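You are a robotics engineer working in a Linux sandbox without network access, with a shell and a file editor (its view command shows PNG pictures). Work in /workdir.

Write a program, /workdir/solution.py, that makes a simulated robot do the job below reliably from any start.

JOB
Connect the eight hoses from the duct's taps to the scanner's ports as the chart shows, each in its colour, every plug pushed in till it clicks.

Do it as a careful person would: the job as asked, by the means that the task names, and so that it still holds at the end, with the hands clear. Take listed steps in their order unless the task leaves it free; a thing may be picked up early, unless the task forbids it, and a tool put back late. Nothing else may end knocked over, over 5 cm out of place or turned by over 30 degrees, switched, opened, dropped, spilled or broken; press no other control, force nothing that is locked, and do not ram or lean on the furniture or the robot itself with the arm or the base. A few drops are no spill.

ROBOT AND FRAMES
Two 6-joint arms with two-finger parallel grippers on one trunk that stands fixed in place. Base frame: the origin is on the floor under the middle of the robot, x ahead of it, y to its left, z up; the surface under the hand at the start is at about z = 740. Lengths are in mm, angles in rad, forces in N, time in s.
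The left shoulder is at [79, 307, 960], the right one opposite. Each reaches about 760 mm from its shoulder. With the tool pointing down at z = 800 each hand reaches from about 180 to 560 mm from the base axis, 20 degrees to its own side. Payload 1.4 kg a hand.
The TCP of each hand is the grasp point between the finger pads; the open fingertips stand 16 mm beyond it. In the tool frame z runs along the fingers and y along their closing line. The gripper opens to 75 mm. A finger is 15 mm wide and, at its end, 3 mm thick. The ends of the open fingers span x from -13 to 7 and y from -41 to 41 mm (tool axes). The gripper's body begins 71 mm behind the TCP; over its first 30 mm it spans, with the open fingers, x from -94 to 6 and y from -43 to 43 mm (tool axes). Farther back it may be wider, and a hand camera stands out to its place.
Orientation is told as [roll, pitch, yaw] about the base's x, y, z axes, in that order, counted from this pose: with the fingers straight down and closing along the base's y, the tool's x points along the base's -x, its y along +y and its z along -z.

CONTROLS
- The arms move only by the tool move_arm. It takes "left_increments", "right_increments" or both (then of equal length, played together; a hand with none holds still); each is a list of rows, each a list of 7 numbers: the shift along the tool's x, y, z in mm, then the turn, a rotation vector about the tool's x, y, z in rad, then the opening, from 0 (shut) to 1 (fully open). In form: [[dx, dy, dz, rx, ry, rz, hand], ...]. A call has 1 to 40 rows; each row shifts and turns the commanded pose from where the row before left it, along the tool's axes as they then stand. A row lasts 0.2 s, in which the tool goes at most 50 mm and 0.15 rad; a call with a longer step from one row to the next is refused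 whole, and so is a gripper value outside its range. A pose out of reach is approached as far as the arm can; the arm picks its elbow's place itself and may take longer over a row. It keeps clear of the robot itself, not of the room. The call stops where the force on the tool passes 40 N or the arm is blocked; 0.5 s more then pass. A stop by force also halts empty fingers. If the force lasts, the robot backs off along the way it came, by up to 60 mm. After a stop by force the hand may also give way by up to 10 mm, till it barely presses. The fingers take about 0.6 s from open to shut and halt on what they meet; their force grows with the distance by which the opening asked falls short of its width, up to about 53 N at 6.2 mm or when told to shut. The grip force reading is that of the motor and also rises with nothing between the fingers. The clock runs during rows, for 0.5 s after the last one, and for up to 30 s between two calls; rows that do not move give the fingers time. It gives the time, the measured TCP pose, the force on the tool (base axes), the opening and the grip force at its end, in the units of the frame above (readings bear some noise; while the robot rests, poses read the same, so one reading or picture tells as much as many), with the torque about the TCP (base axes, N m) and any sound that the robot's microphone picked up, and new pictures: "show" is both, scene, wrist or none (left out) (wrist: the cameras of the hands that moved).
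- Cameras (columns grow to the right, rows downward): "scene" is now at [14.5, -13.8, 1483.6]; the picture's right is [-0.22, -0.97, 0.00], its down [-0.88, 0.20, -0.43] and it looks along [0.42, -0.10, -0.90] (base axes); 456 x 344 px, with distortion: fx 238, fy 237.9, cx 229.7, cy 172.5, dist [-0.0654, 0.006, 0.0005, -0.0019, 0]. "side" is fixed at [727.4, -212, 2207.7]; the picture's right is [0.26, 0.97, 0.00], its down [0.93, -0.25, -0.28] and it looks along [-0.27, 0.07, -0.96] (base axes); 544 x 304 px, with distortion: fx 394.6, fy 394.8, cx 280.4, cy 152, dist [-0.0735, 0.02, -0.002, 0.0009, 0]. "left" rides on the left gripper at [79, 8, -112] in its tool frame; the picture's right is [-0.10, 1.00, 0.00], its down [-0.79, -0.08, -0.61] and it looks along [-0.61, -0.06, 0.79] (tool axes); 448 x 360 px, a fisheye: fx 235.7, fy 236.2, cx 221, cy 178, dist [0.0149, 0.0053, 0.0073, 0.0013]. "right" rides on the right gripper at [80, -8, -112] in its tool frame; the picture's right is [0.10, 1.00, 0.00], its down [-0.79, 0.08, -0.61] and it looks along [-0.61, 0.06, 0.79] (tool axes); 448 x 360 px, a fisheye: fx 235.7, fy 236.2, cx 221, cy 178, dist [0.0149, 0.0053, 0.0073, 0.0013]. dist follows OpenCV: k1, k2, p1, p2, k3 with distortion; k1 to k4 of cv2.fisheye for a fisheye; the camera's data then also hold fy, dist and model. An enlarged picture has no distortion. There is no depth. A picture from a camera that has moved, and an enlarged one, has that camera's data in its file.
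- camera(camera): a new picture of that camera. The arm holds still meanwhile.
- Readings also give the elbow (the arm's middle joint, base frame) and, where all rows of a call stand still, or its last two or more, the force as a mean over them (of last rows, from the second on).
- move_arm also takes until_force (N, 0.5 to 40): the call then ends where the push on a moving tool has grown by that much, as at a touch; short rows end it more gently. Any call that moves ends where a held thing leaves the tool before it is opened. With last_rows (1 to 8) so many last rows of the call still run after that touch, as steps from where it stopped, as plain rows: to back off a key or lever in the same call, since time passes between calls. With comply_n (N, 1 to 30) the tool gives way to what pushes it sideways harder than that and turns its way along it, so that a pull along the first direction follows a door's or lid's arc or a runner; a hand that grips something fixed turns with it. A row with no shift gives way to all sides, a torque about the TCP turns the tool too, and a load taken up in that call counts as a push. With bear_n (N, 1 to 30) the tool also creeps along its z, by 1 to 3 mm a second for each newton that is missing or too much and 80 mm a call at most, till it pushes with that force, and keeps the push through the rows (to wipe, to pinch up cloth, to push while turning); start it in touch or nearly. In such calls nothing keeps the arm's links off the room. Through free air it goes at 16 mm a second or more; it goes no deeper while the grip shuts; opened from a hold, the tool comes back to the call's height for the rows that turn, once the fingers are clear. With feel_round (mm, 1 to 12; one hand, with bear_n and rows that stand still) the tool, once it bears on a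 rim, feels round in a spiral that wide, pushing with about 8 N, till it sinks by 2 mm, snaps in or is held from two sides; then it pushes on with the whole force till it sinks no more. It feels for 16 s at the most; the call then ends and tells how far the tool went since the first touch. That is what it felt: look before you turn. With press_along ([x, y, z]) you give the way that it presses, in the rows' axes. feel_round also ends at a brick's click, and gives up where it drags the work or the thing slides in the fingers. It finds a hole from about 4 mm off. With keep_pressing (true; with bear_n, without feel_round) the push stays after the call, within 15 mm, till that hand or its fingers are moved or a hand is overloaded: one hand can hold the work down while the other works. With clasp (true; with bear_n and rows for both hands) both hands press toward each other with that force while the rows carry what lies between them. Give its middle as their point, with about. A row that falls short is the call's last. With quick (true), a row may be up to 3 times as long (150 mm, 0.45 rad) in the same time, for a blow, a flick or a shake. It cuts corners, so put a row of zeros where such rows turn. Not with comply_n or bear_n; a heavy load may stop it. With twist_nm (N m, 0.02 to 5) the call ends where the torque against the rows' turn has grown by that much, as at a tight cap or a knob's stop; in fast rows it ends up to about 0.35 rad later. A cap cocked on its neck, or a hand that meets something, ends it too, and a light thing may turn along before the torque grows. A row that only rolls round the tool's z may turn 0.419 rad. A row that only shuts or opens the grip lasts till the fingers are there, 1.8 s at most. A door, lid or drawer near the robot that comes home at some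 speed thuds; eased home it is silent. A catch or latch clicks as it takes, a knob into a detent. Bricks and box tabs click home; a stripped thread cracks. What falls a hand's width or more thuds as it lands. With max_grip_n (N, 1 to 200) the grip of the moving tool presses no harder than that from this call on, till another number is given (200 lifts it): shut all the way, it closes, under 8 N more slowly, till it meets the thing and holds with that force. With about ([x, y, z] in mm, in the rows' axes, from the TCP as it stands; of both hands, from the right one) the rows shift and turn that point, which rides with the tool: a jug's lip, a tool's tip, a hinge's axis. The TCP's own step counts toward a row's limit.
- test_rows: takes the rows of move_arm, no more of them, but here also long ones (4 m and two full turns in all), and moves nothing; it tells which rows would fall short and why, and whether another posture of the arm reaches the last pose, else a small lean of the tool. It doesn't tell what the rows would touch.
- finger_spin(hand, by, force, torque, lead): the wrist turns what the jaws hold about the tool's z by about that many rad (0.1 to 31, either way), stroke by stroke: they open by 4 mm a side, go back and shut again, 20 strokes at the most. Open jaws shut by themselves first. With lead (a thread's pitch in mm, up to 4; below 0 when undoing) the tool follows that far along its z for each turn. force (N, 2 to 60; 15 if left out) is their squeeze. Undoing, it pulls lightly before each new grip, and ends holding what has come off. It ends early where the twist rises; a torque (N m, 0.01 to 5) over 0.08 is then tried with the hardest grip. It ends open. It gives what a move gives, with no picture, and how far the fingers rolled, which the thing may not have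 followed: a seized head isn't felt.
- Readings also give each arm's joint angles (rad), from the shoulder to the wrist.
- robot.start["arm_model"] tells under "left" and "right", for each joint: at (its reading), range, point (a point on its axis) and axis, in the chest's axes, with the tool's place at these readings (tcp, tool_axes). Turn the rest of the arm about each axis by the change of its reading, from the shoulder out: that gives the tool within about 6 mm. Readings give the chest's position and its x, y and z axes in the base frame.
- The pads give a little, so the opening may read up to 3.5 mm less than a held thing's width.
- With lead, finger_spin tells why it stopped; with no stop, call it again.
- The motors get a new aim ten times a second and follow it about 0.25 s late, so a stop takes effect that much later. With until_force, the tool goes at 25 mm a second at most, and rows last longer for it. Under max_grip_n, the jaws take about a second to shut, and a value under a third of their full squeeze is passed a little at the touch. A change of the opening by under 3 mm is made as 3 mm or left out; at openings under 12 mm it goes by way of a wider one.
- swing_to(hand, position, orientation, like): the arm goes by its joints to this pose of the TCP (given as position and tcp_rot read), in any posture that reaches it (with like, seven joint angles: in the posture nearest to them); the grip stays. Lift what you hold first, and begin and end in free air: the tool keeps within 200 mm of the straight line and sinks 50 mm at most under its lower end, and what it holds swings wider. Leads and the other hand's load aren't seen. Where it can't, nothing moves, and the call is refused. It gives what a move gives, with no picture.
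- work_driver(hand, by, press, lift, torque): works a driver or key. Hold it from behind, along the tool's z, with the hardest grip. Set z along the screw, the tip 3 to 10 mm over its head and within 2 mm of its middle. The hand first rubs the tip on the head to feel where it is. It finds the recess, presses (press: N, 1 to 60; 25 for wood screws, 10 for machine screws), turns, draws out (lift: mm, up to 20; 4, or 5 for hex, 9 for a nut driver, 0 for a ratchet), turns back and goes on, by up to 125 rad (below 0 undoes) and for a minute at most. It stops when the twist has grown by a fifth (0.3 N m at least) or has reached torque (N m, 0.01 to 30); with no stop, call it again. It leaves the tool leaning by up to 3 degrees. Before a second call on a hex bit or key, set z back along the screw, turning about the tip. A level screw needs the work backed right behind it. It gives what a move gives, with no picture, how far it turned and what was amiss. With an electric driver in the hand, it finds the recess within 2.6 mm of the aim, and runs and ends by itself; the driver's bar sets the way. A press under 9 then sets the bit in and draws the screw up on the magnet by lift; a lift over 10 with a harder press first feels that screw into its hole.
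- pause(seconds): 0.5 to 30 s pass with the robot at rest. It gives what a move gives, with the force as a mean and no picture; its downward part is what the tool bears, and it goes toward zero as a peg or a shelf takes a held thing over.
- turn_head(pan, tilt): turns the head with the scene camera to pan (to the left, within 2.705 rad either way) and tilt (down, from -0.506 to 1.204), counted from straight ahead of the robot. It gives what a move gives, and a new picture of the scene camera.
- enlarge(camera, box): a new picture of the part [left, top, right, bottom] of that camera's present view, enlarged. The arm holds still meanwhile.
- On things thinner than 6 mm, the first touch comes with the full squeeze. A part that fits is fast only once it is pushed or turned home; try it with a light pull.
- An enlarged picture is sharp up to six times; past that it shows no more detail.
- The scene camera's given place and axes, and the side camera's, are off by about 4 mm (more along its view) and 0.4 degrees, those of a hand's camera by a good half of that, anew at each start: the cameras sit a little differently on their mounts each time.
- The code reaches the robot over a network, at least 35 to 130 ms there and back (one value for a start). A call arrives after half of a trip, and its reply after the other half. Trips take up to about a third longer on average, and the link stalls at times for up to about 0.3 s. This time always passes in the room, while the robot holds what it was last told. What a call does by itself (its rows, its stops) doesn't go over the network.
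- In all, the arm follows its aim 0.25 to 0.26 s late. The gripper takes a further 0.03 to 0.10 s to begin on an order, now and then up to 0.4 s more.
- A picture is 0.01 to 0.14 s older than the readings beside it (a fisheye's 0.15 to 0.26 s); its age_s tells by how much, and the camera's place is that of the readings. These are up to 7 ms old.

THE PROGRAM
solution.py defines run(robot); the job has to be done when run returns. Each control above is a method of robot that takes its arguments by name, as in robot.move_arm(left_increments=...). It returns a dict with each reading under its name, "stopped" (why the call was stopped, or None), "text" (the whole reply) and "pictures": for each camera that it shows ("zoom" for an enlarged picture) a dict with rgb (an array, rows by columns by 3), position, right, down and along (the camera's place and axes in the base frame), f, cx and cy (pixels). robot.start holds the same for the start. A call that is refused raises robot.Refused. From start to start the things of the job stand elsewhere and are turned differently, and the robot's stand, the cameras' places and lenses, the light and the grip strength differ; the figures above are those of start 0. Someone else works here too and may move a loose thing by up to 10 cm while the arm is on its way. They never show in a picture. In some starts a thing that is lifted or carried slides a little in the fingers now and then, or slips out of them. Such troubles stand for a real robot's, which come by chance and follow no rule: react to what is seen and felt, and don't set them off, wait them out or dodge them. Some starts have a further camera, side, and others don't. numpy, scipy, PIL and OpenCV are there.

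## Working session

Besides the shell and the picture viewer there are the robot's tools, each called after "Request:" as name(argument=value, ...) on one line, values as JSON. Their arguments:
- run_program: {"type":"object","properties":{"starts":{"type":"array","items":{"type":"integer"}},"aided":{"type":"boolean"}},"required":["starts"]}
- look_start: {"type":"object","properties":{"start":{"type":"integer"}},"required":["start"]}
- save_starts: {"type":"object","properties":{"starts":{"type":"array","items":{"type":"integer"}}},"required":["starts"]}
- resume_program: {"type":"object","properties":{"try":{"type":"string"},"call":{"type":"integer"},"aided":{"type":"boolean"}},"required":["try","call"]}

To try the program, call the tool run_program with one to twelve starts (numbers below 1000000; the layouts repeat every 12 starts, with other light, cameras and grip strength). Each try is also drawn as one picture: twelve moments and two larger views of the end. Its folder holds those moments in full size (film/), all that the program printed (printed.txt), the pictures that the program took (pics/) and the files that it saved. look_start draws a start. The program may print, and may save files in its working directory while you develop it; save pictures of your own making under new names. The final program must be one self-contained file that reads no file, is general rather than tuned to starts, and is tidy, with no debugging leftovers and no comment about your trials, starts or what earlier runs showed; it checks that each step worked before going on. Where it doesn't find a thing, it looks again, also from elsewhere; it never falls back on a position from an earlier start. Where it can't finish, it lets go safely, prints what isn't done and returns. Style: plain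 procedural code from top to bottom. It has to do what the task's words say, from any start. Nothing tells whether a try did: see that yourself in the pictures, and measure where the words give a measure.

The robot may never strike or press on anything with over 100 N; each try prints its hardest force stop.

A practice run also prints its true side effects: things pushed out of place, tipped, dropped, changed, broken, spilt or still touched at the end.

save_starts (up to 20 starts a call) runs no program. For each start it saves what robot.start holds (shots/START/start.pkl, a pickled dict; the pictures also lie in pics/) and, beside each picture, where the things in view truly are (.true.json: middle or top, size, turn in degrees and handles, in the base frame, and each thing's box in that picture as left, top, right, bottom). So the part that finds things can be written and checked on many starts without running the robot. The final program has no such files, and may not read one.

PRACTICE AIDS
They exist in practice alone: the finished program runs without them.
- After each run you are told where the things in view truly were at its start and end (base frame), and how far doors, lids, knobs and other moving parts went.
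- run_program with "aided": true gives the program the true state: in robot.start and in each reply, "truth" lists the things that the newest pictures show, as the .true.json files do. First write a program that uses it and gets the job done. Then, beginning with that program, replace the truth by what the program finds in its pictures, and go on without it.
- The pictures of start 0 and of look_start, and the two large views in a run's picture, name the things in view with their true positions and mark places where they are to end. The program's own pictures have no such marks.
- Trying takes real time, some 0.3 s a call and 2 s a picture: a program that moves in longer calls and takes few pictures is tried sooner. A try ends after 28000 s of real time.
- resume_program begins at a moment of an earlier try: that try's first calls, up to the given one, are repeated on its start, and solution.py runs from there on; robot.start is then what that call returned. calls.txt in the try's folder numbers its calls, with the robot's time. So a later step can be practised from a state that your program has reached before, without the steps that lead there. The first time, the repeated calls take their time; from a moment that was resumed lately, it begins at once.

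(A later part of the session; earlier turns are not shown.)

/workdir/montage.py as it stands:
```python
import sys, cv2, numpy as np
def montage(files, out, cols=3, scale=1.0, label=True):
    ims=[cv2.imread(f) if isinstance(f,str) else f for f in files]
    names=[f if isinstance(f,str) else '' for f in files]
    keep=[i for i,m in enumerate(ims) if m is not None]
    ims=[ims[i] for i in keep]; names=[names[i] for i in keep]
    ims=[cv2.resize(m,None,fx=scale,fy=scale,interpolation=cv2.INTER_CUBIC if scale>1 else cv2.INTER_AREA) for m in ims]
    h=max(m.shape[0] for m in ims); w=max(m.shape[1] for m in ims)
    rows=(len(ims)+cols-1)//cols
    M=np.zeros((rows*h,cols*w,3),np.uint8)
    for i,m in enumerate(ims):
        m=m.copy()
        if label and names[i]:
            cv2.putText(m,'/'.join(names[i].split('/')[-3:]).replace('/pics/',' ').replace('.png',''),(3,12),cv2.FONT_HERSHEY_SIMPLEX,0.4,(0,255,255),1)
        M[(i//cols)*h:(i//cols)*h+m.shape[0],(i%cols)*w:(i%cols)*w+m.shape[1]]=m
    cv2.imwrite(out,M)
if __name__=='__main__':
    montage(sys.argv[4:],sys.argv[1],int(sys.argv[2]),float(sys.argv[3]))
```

View /workdir/tmp/m.png

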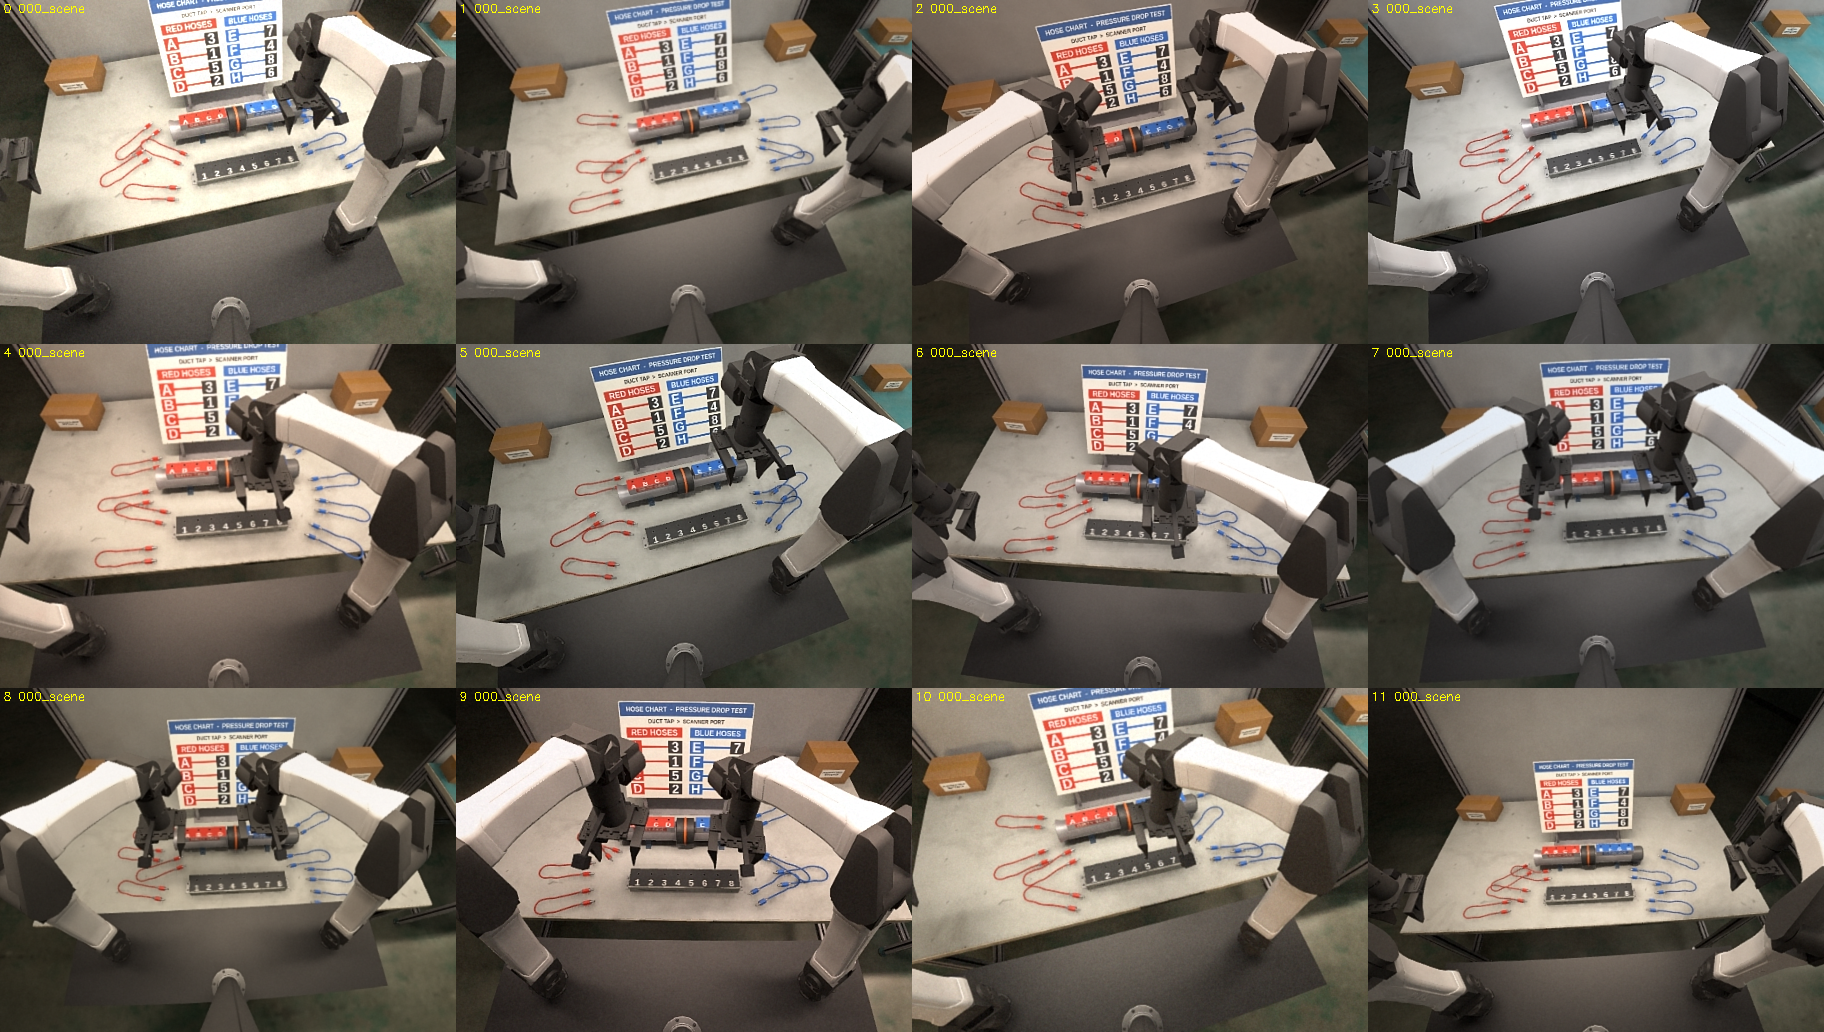

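View /workdir/tmp/m2.png

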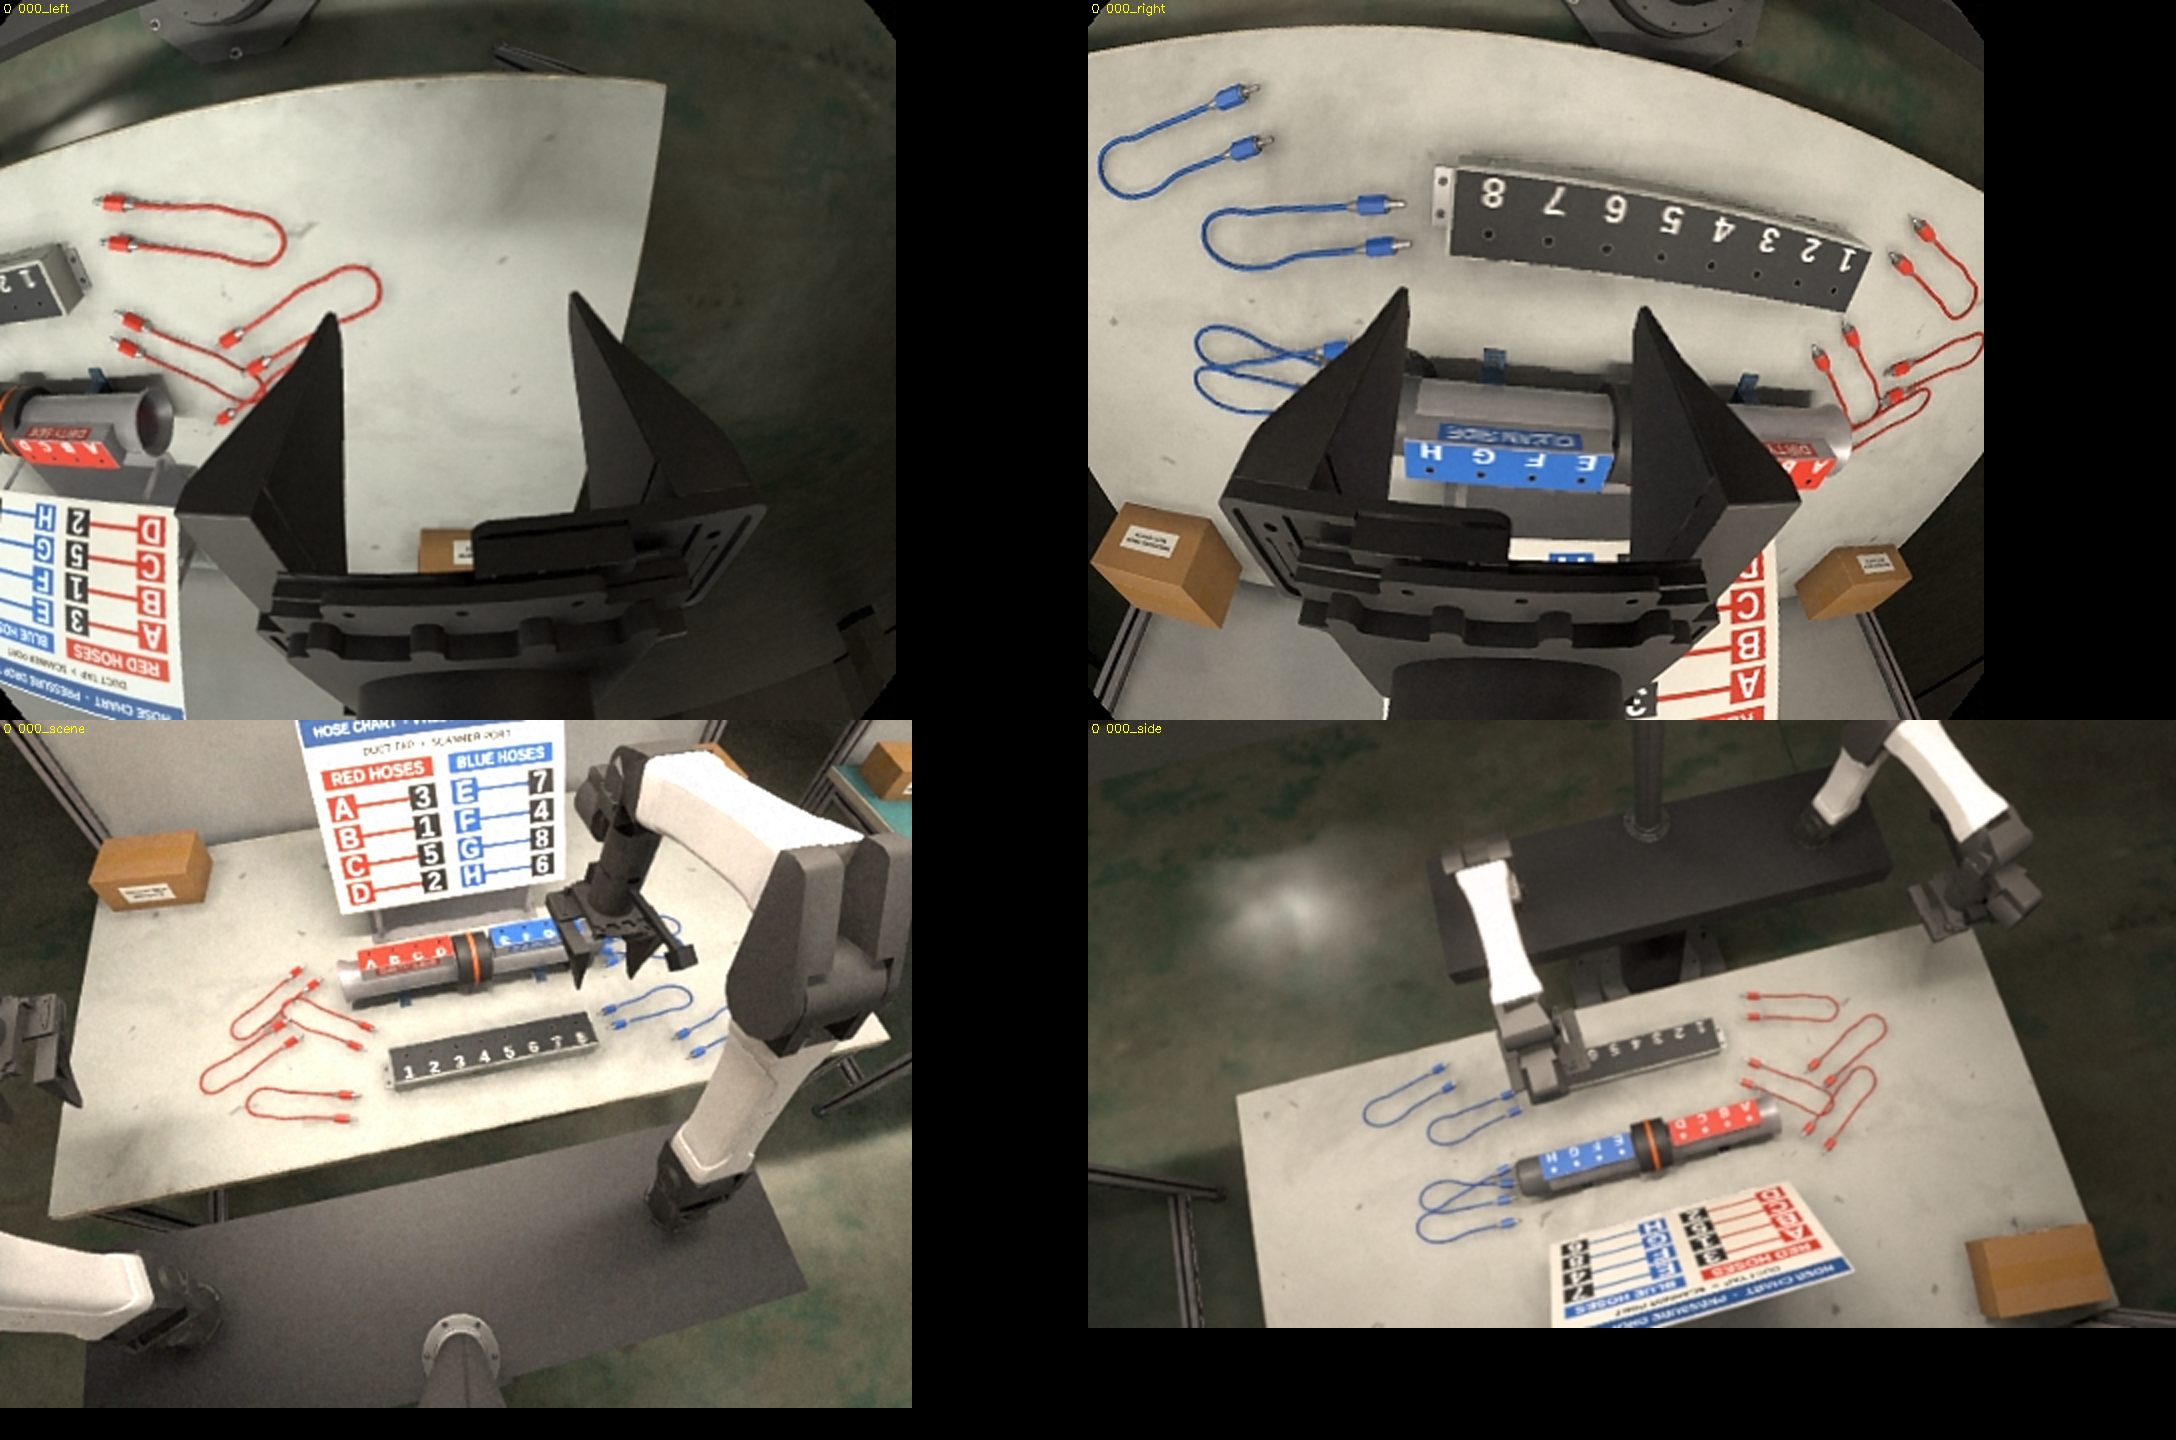

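```bash
cd /workdir; python3 - <<'E'
import json,glob,pickle
for s in range(12):
    seen={}
    for f in glob.glob(f'shots/{s}/pics/*.true.json'):
        for t in json.load(open(f))['things']:
            seen[(t['name'],tuple(t['centre']))]=t
    d=pickle.load(open(f'shots/{s}/start.pkl','rb'))
    print('start',s,'L',d['left_position'],'R',d['right_position'],d['head pan, tilt'],d['chest position'], list(d['pictures']))
    for k,t in seen.items():
        if 'test hose' in k[0]: continue
        print('   ',t['name'],t['centre'],t.get('yaw'),t.get('tilt'),t.get('size') if 'plug' not in k[0] else '')
E
```

```text
start 0 L [298.5, 408.4, 1002.4] R [349.0, -283.7, 970.6] [-0.225, 1.122] [0.1, 0.0, 960.1] ['scene', 'right', 'left', 'side']
    red hose plug [313.0, 116.0, 747.0] 165.0 90 
    red hose plug [354.0, 104.0, 747.0] 164.0 90 
    red hose plug [442.0, 79.0, 747.0] 143.0 90 
    red hose plug [476.0, 54.0, 747.0] 143.0 90 
    red hose plug [477.0, 189.0, 747.0] -153.0 90 
    red hose plug [516.0, 208.0, 747.0] -153.0 92 
    red hose plug [591.0, 142.0, 747.0] -147.0 87 
    red hose plug [630.0, 171.0, 747.0] -143.0 90 
    blue hose plug [300.0, -502.0, 747.0] 16.0 90 
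    blue hose plug [340.0, -490.0, 747.0] 16.0 90 
start 1 L [296.2, 409.4, 970.4] R [219.1, -508.6, 969.3] [-0.236, 1.121] [-0.1, -0.1, 960.0] ['scene', 'right', 'left', 'side']
    red hose plug [306.0, 166.0, 747.0] -178.0 90 
    red hose plug [348.0, 167.0, 747.0] -178.0 90 
    red hose plug [451.0, 53.0, 747.0] -163.0 90 
    red hose plug [492.0, 65.0, 747.0] -163.0 90 
    red hose plug [420.0, 146.0, 747.0] 166.0 90 
    red hose plug [461.0, 136.0, 747.0] 166.0 90 
    red hose plug [644.0, 145.0, 747.0] 161.0 90 
    red hose plug [683.0, 132.0, 747.0] 161.0 90 
    blue hose plug [296.0, -422.0, 747.0] 0.0 90 
    blue hose plug [329.0, -421.0, 747.0] 3.0 88 
start 2 L [264.8, 62.7, 970.5] R [355.8, -299.0, 970.7] [-0.272, 1.148] [0.0, 0.1, 959.9] ['scene', 'right', 'left', 'side']
    red hose plug [202.0, 151.0, 747.0] 155.0 90 
    red hose plug [240.0, 133.0, 747.0] 155.0 90 
    red hose plug [290.0, 198.0, 747.0] 149.0 90 
    red hose plug [326.0, 176.0, 747.0] 149.0 90 
    red hose plug [362.0, 84.0, 747.0] 145.0 90 
    red hose plug [396.0, 60.0, 747.0] 145.0 90 
    red hose plug [455.0, 149.0, 747.0] 157.0 90 
    red hose plug [494.0, 133.0, 747.0] 157.0 90 
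    blue hose plug [209.0, -422.0, 749.0] -176.0 97 
    blue hose plug [272.0, -443.0, 752.0] 134.0 96 
start 3 L [283.7, 433.9, 968.8] R [332.2, -212.8, 970.3] [-0.262, 1.161] [0.0, 0.3, 960.0] ['scene', 'right', 'left', 'side']
    red hose plug [293.0, 163.0, 747.0] -159.0 90 
    red hose plug [332.0, 177.0, 747.0] -160.0 90 
    red hose plug [451.0, 103.0, 747.0] -147.0 90 
    red hose plug [486.0, 125.0, 747.0] -147.0 90 
    red hose plug [464.0, 240.0, 747.0] 175.0 90 
    red hose plug [506.0, 234.0, 747.0] 175.0 90 
    red hose plug [563.0, 211.0, 747.0] -169.0 90 
    red hose plug [593.0, 215.0, 747.0] -174.0 90 
    blue hose plug [299.0, -353.0, 747.0] 14.0 90 
    blue hose plug [340.0, -343.0, 747.0] 14.0 90 
start 4 L [267.8, 452.0, 998.3] R [314.1, -114.2, 970.3] [-0.096, 1.079] [0.0, 0.1, 960.0] ['scene', 'right', 'left', 'side']
    red hose plug [406.0, 182.0, 747.0] 162.0 90 
    red hose plug [446.0, 168.0, 747.0] 163.0 90 
    red hose plug [279.0, 209.0, 747.0] -179.0 90 
    red hose plug [321.0, 210.0, 747.0] -179.0 90 
    red hose plug [488.0, 227.0, 747.0] -174.0 88 
    red hose plug [532.0, 232.0, 747.0] -173.0 90 
    red hose plug [637.0, 199.0, 747.0] -173.0 90 
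    red hose plug [679.0, 204.0, 747.0] -173.0 90 
    blue hose plug [312.0, -297.0, 747.0] -32.0 90 
    blue hose plug [348.0, -319.0, 747.0] -32.0 90 
start 5 L [299.0, 397.5, 968.9] R [302.2, -253.3, 1030.5] [-0.284, 1.096] [0.1, 0.1, 960.0] ['scene', 'right', 'left', 'side']
    red hose plug [237.0, 167.0, 747.0] 158.0 90 
    red hose plug [276.0, 152.0, 747.0] 158.0 90 
    red hose plug [370.0, 85.0, 747.0] 152.0 90 
    red hose plug [407.0, 66.0, 747.0] 152.0 90 
    red hose plug [438.0, 182.0, 747.0] -162.0 90 
    red hose plug [478.0, 194.0, 747.0] -162.0 90 
    red hose plug [571.0, 85.0, 747.0] 177.0 90 
    red hose plug [613.0, 83.0, 747.0] 177.0 90 
    blue hose plug [243.0, -428.0, 747.0] 34.0 90 
    blue hose plug [278.0, -404.0, 747.0] 34.0 90 
start 6 L [230.5, 499.1, 968.3] R [268.8, -41.1, 970.9] [0.059, 1.054] [-0.0, 0.1, 960.1] ['scene', 'right', 'left', 'side']
    red hose plug [297.0, 340.0, 747.0] -171.0 90 
    red hose plug [339.0, 346.0, 747.0] -171.0 90 
    red hose plug [461.0, 230.0, 747.0] -148.0 90 
    red hose plug [497.0, 252.0, 747.0] -148.0 90 
    red hose plug [476.0, 346.0, 747.0] -175.0 90 
    red hose plug [517.0, 350.0, 747.0] -175.0 90 
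    red hose plug [599.0, 266.0, 747.0] -154.0 90 
    red hose plug [637.0, 285.0, 747.0] -154.0 90 
    blue hose plug [304.0, -290.0, 747.0] -2.0 90 
    blue hose plug [349.0, -293.0, 747.0] -4.0 89 
start 7 L [320.0, 92.1, 970.9] R [279.9, -181.7, 1022.4] [-0.084, 1.107] [0.2, -0.0, 960.2] ['scene', 'right', 'left', 'side']
    red hose plug [263.0, 229.0, 747.0] -167.0 90 
    red hose plug [303.0, 239.0, 747.0] -167.0 90 
    red hose plug [351.0, 216.0, 747.0] 178.0 90 
    red hose plug [393.0, 215.0, 747.0] 178.0 90 
    red hose plug [414.0, 139.0, 747.0] 169.0 90 
    red hose plug [456.0, 132.0, 747.0] 169.0 90 
    red hose plug [516.0, 210.0, 747.0] -167.0 90 
    red hose plug [557.0, 219.0, 747.0] -167.0 90 
    blue hose plug [258.0, -342.0, 747.0] -31.0 90 
    blue hose plug [294.0, -363.0, 747.0] -31.0 90 
start 8 L [295.7, 153.6, 970.8] R [310.7, -112.5, 970.9] [-0.065, 1.121] [0.0, -0.1, 960.1] ['scene', 'right', 'left', 'side']
    red hose plug [354.0, 166.0, 747.0] -161.0 90 
    red hose plug [394.0, 180.0, 747.0] -162.0 90 
    red hose plug [233.0, 238.0, 747.0] 167.0 90 
    red hose plug [272.0, 227.0, 747.0] 169.0 90 
    red hose plug [390.0, 259.0, 747.0] 172.0 90 
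    red hose plug [432.0, 254.0, 747.0] 172.0 90 
    red hose plug [538.0, 206.0, 747.0] -163.0 90 
    red hose plug [578.0, 218.0, 747.0] -163.0 90 
    blue hose plug [189.0, -331.0, 747.0] -12.0 90 
    blue hose plug [230.0, -339.0, 747.0] -12.0 90 
start 9 L [300.7, 144.8, 1018.6] R [314.8, -106.9, 971.0] [0.01, 1.042] [0.0, -0.0, 960.1] ['scene', 'right', 'left', 'side']
    red hose plug [300.0, 303.0, 747.0] -165.0 90 
    red hose plug [341.0, 314.0, 747.0] -165.0 90 
    red hose plug [401.0, 325.0, 747.0] -175.0 90 
    red hose plug [443.0, 329.0, 747.0] -175.0 90 
    red hose plug [467.0, 262.0, 748.0] -48.0 95 
    red hose plug [495.0, 241.0, 747.0] -18.0 89 
    red hose plug [622.0, 224.0, 747.0] -142.0 90 
    red hose plug [656.0, 244.0, 747.0] -143.0 90 
    blue hose plug [308.0, -244.0, 747.0] 29.0 90 
    blue hose plug [344.0, -224.0, 747.0] 28.0 90 
start 10 L [282.6, 435.8, 1023.9] R [297.1, -144.4, 970.3] [-0.262, 1.089] [-0.0, -0.1, 960.1] ['scene', 'right', 'left', 'side']
    red hose plug [292.0, 126.0, 747.0] 155.0 90 
    red hose plug [330.0, 108.0, 747.0] 155.0 90 
    red hose plug [451.0, 104.0, 747.0] -165.0 90 
    red hose plug [492.0, 115.0, 747.0] -165.0 90 
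    red hose plug [473.0, 194.0, 747.0] -171.0 90 
    red hose plug [515.0, 201.0, 747.0] -171.0 90 
    red hose plug [620.0, 208.0, 747.0] 162.0 90 
    red hose plug [660.0, 195.0, 747.0] 162.0 90 
    blue hose plug [305.0, -429.0, 747.0] 0.0 90 
    blue hose plug [354.0, -432.0, 747.0] -5.0 87 
start 11 L [244.0, 484.5, 1000.1] R [280.3, -440.3, 1022.3] [-0.056, 0.913] [-0.2, -0.0, 960.0] ['scene', 'right', 'left', 'side']
    red hose plug [371.0, 337.0, 747.0] -173.0 90 
    red hose plug [412.0, 342.0, 747.0] -173.0 90 
    red hose plug [415.0, 280.0, 747.0] 167.0 90 
    red hose plug [463.0, 270.0, 747.0] 169.0 87 
    red hose plug [514.0, 185.0, 747.0] -172.0 90 
    red hose plug [556.0, 191.0, 747.0] -172.0 90 
    red hose plug [551.0, 265.0, 747.0] -147.0 89 
    red hose plug [591.0, 290.0, 747.0] -146.0 90 
    blue hose plug [345.0, -243.0, 747.0] -8.0 90 
    blue hose plug [386.0, -248.0, 747.0] -8.0 90 
```

Request:
look_start(start=9)

```text
t: 0.0
left_position: [300.7, 144.8, 1018.6]
left_tcp_rot: [-0.01, -0.003, -0.002]
left_force: [-0.1, -0.9, 0.8]
left_torque: [0.04, -0.01, 0.02]
left_grip_width: 74.9
left_grasp_force: 0.0
left_joint angles: [0.496, 0.204, 0.0, 1.445, 1.484, 1.564, 0.494]
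left_elbow: [124.9, 265.0, 1219.1]
right_position: [314.8, -106.9, 971.0]
right_tcp_rot: [0.014, -0.002, 0.005]
right_force: [0.2, -0.4, 0.3]
right_torque: [0.05, -0.01, 0.01]
right_grip_width: 74.9
right_grasp_force: 0.0
right_joint angles: [0.569, 0.314, 0.0, 1.496, 1.323, 1.56, 0.564]
right_elbow: [146.0, -245.0, 1211.1]
chest position: [0.0, -0.0, 960.1]
chest axes: [[1.0, 0.0, 0.0], [0.0, 1.0, 0.0], [0.0, 0.0, 1.0]]
head pan, tilt: [0.01, 1.042]
pictures: runs/002_start9/pics/000_scene.png, runs/002_start9/pics/000_right.png, runs/002_start9/pics/000_left.png, runs/002_start9/pics/000_side.png
```

```bash
cd /workdir; cat > solution.py <<'E'
import numpy as np, pickle
def run(robot):
    s=robot.start
    print(s.get('truth'))
    out=[]
    r=robot.enlarge(camera='right',box=[30,20,110,100]); print(r['text']); out.append(r)
    print({k:(v if k!='rgb' else v.shape) for k,v in r['pictures']['zoom'].items()})
    r=robot.enlarge(camera='right',box=[120,85,200,145]); out.append(r)
    r=robot.enlarge(camera='right',box=[160,60,300,160]); out.append(r)
    r=robot.enlarge(camera='right',box=[150,170,290,270]); out.append(r)
    r=robot.enlarge(camera='scene',box=[150,80,330,200]); out.append(r)
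    r=robot.enlarge(camera='scene',box=[140,0,300,110]); out.append(r)
    r=robot.enlarge(camera='scene',box=[0,0,456,344]); out.append(r)
    r=robot.enlarge(camera='right',box=[0,0,448,360]); out.append(r)
    r=robot.enlarge(camera='left',box=[30,80,130,180]); out.append(r)
    for r in out:
        print(r.get('t'),{k:(v if k!='rgb' else v.shape) for k,v in r['pictures']['zoom'].items()})
    print(r.keys())
    r=robot.camera(camera='right'); print(r['text'], r.keys())
    r=robot.move_arm(right_increments=[[0,0,0,0,0,0,1]]); print(r['text'], r.keys())
    r=robot.test_rows(right_increments=[[0,0,100,0,0,0,1],[0,0,0,0,1.5,0,1],[0,0,400,0,0,0,1]]); print(r['text'], r.keys())
    print(dir(robot))
E
```

```text
(no output)
```

Request:
run_program(starts=[0], aided=true)

```text
start 0: the program ran to its end; ended at 1 s after 12 calls; force stops 0; side effects: none; picture: runs/003_start0/film.png
truly, at the start (base frame, mm): red test hose middle [361.0, 207.0, 744.0]; red hose plug middle [313.0, 116.0, 747.0], turned 165.0 degrees; red hose plug middle [354.0, 104.0, 747.0], turned 164.0 degrees; red test hose middle [519.0, 147.0, 744.0]; red hose plug middle [442.0, 79.0, 747.0], turned 143.0 degrees; red hose plug middle [476.0, 54.0, 747.0], turned 143.0 degrees; red test hose middle [452.0, 288.0, 744.0]; red hose plug middle [477.0, 189.0, 747.0], turned -153.0 degrees; red hose plug middle [516.0, 208.0, 747.0], turned -153.0 degrees; red test hose middle [552.0, 238.0, 745.0]; red hose plug middle [591.0, 142.0, 747.0], turned -147.0 degrees; red hose plug middle [630.0, 171.0, 747.0], turned -143.0 degrees; blue test hose middle [347.0, -593.0, 744.0]; blue hose plug middle [300.0, -502.0, 747.0], turned 16.0 degrees; blue hose plug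 middle [340.0, -490.0, 747.0], turned 16.0 degrees; blue test hose middle [416.0, -480.0, 744.0]
truly, at the end (base frame, mm): red test hose middle [361.0, 207.0, 744.0]; red hose plug middle [313.0, 116.0, 747.0], turned 165.0 degrees; red hose plug middle [354.0, 104.0, 747.0], turned 164.0 degrees; red test hose middle [519.0, 147.0, 744.0]; red hose plug middle [442.0, 79.0, 747.0], turned 143.0 degrees; red hose plug middle [476.0, 54.0, 747.0], turned 143.0 degrees; red test hose middle [452.0, 288.0, 744.0]; red hose plug middle [477.0, 189.0, 747.0], turned -153.0 degrees; red hose plug middle [516.0, 208.0, 747.0], turned -153.0 degrees; red test hose middle [552.0, 238.0, 745.0]; red hose plug middle [591.0, 142.0, 747.0], turned -147.0 degrees; red hose plug middle [630.0, 171.0, 747.0], turned -143.0 degrees; blue test hose middle [347.0, -593.0, 744.0]; blue hose plug middle [300.0, -502.0, 747.0], turned 16.0 degrees; blue hose plug middle [340.0, -490.0, 747.0], turned 16.0 degrees; blue test hose middle [416.0, -480.0, 744.0]
, 'age_s': 0.185, 'rgb': (448, 448, 3)}
None {'position': array([ 218.6,  414.8, 1115. ]), 'right': array([0.0948, 0.9955, 0.0107]), 'down': array([ 0.7873, -0.0816,  0.6112]), 'along': array([ 0.6093, -0.0495, -0.7914]), 'f': 639.8, 'cx': 707.3, 'cy': 401.5, 'age_s': 0.169, 'rgb': (448, 448, 3)}
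dict_keys(['stopped', 'text', '2.71 times; it has an f, cx and cy of its own', 'truth', 'pictures'])
taken dict_keys(['stopped', 'text', 'taken', 'truth', 'pictures'])
t: 1.4
left_position: [298.4, 408.4, 1002.4]
left_tcp_rot: [0.01, -0.002, 0.002]
left_force: [-0.9, -0.3, -0.1]
left_mean force: [0.1, 0.16, 0.19]
left_torque: [0.01, -0.04, -0.01]
left_grip_width: 75.0
left_grasp_force: 0.1
left_joint angles: [-0.361, 0.113, 0.0, 1.616, 1.407, 1.58, -0.36]
left_elbow: [107.0, 318.0, 1221.9]
right_position: [349.0, -283.8, 970.6]
right_tcp_rot: [0.007, -0.007, 0.0]
right_force: [0.3, -0.6, 0.4]
right_mean force: [-0.2, 0.2, 0.03]
right_torque: [-0.01, 0.01, 0.0]
right_grip_width: 75.0
right_grasp_force: 0.1
right_joint angles: [0.045, 0.227, 0.0, 1.607, 1.299, 1.564, 0.045]
right_elbow: [139.1, -295.8, 1216.9]
right joints allow a turn about the tool's z of: [2.094, -2.094]
chest position: [0.1, 0.0, 960.1]
chest axes: [[1.0, 0.0, 0.0], [0.0, 1.0, 0.0], [0.0, 0.0, 1.0]]
head pan, tilt: [-0.225, 1.122] dict_keys(['stopped', 'text', 't', 'left_position', 'left_tcp_rot', 'left_force', 'left_mean force', 'left_torque', 'left_grip_width', 'left_grasp_force', 'left_joint angles', 'left_elbow', 'right_position', 'right_tcp_rot', 'right_force', 'right_mean force', 'right_torque', 'right_grip_width', 'right_grasp_force', 'right_joint angles', 'right_elbow', "right joints allow a turn about the tool's z of", 'chest position', 'chest axes', 'head pan, tilt', 'truth', 'pictures'])
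right hand would fall short: row 2, 3 (row 2: joint 4 at its end (1 is at the shoulder); short by 3.0 mm and 0.942 rad; no clear posture reaches the last pose from here) dict_keys(['stopped', 'text', 'right hand would fall short', 'truth', 'pictures'])
['Refused', '__class__', '__delattr__', '__dict__', '__dir__', '__doc__', '__eq__', '__firstlineno__', '__format__', '__ge__', '__getattr__', '__getattribute__', '__getstate__', '__gt__', '__hash__', '__init__', '__init_subclass__', '__le__', '__lt__', '__module__', '__ne__', '__new__', '__reduce__', '__reduce_ex__', '__repr__', '__setattr__', '__sizeof__', '__static_attributes__', '__str__', '__subclasshook__', '__weakref__', '_answer', '_n', 'start']
```

```bash
cd /workdir; ls -R runs/003_start0; cat runs/003_start0/calls.txt; head -c 6000 runs/003_start0/printed.txt | tail -c 3500; python3 montage.py tmp/m.png 3 1.3 runs/003_start0/pics/*zoom*.png
```

```text
runs/003_start0:
calls.txt
film
film.png
pics
printed.txt
solution.py

runs/003_start0/film:
00_0s.png
01_0s.png
02_0s.png
03_0s.png
04_0s.png
05_0s.png
06_1s.png
07_1s.png
08_1s.png
09_1s.png
10_1s.png
11_1s.png

runs/003_start0/pics:
000_left.json
000_left.png
000_right.json
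000_right.png
000_scene.json
000_scene.png
000_side.json
000_side.png
001_zoom.json
001_zoom.png
002_zoom.json
002_zoom.png
003_zoom.json
003_zoom.png
004_zoom.json
004_zoom.png
005_zoom.json
005_zoom.png
006_zoom.json
006_zoom.png
007_zoom.json
007_zoom.png
008_zoom.json
008_zoom.png
009_zoom.json
009_zoom.png
010_right.json
010_right.png
1 0.0 s enlarge
2 0.1 s enlarge
3 0.2 s enlarge
4 0.2 s enlarge
5 0.3 s enlarge
6 0.3 s enlarge
7 0.4 s enlarge
8 0.5 s enlarge
9 0.5 s enlarge
10 0.6 s camera
11 1.4 s move_arm
12 1.4 s test_rows
407.0, -544.0, 742.0]], 'top_z': 747.0}]
2.62 times; it has an f, cx and cy of its own
{'position': array([ 267.7, -292.9, 1081.7]), 'right': array([-0.0994,  0.995 ,  0.0069]), 'down': array([0.783 , 0.074 , 0.6176]), 'along': array([ 0.6141,  0.0669, -0.7864]), 'f': 616.5, 'cx': 772.6, 'cy': 656.7, 'age_s': 0.166, 'rgb': (448, 448, 3)}
None {'position': array([ 267.7, -292.9, 1081.7]), 'right': array([-0.0994,  0.995 ,  0.0069]), 'down': array([0.783 , 0.074 , 0.6176]), 'along': array([ 0.6141,  0.0669, -0.7864]), 'f': 616.5, 'cx': 772.6, 'cy': 656.7, 'age_s': 0.166, 'rgb': (448, 448, 3)}
None {'position': array([ 267.8, -292.9, 1081.7]), 'right': array([-0.0993,  0.995 ,  0.007 ]), 'down': array([0.783 , 0.0739, 0.6177]), 'along': array([ 0.6141,  0.0669, -0.7864]), 'f': 1145.8, 'cx': 550.8, 'cy': 557.6, 'age_s': 0.193, 'rgb': (448, 448, 3)}
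None {'position': array([ 267.8, -292.9, 1081.7]), 'right': array([-0.0993,  0.995 ,  0.007 ]), 'down': array([0.783 , 0.0738, 0.6177]), 'along': array([ 0.6141,  0.0669, -0.7864]), 'f': 670.9, 'cx': 193.1, 'cy': 439.1, 'age_s': 0.163, 'rgb': (448, 448, 3)}
None {'position': array([ 267.8, -292.9, 1081.7]), 'right': array([-0.0993,  0.995 ,  0.007 ]), 'down': array([0.783 , 0.0738, 0.6177]), 'along': array([ 0.6141,  0.0669, -0.7864]), 'f': 696.4, 'cx': 227.2, 'cy': 88.8, 'age_s': 0.189, 'rgb': (448, 448, 3)}
None {'position': array([  14.5,  -13.8, 1483.6]), 'right': array([-0.2225, -0.9749,  0.    ]), 'down': array([-0.8787,  0.2005, -0.4333]), 'along': array([ 0.4224, -0.0964, -0.9013]), 'f': 590.5, 'cx': 200.6, 'cy': 256.3, 'age_s': 0.048, 'rgb': (347, 456, 3)}
None {'position': array([  14.5,  -13.8, 1483.6]), 'right': array([-0.2225, -0.9749,  0.    ]), 'down': array([-0.8787,  0.2005, -0.4333]), 'along': array([ 0.4224, -0.0964, -0.9013]), 'f': 649.1, 'cx': 254.8, 'cy': 505.2, 'age_s': 0.041, 'rgb': (347, 456, 3)}
None {'position': array([  14.5,  -13.8, 1483.6]), 'right': array([-0.2225, -0.9749,  0.    ]), 'down': array([-0.8787,  0.2005, -0.4333]), 'along': array([ 0.4224, -0.0964, -0.9013]), 'f': 214.7, 'cx': 227.7, 'cy': 174.3, 'age_s': 0.044, 'rgb': (347, 456, 3)}
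None {'position': array([ 267.8, -292.9, 1081.7]), 'right': array([-0.0993,  0.995 ,  0.0071]), 'down': array([0.783 , 0.0738, 0.6177]), 'along': array([ 0.6141,  0.0669, -0.7864]), 'f': 104.5, 'cx': 223.8, 'cy': 223.8, 'age_s': 0.185, 'rgb': (448, 448, 3)}
None {'position': array([ 218.6,  414.8, 1115. ]), 'right': array([0.0948, 0.9955, 0.0107]), 'down': array([ 0.7873, -0.0816,  0.6112]), 'along': array([ 0.6093, -0.0495, -0.7914]), 'f': 639.8, 'cx': 707.3, 'cy': 401.5, 'age_s': 0.169, 'rgb': (448, 448, 3)}
dict_keys(['stopped', 'text', '2.71 times; it has an f, cx and cy of its own', 'truth', 'pictures'])
taken dict_keys(['stopped', 'text', 'taken', 'truth', 'pictures'])
t: 1.4
left_position: [298.4, 408.4, 1002.4]
left_tcp_rot: [0.01, -0.002, 0.002]
left_force: [-0.9, -0.3, -0.1]
left_mean force: [0.1, 0.16, 0.19]
left_torque: [0.01, -0.04, -0.01]
left_grip_width: 75.0
left_grasp_force: 0.1
left_joint angles: [-0.361, 0.113, 0.0, 1.616, 1.407, 1.58, -0.36]
left_elbow: [107.0, 318.0, 1221.9]
right_position: [349.0, -283.8, 970.6]
right_tcp_rot: [0.007, -0.007, 0.0]
right_force: [0.3, -0.6, 0.4]
right_mean force: [-0.2, 0.2, 0.03]
right_torque: [-0.01, 0.01, 0.0]
right_grip_width: 75.0
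right_grasp_force: 0.1
right_joint angles: [0.045, 0.227, 0.0, 1.607, 1.299, 1.564, 0.045]
right_elbow: [139.1, -295.8, 1216.9]
right joi
```

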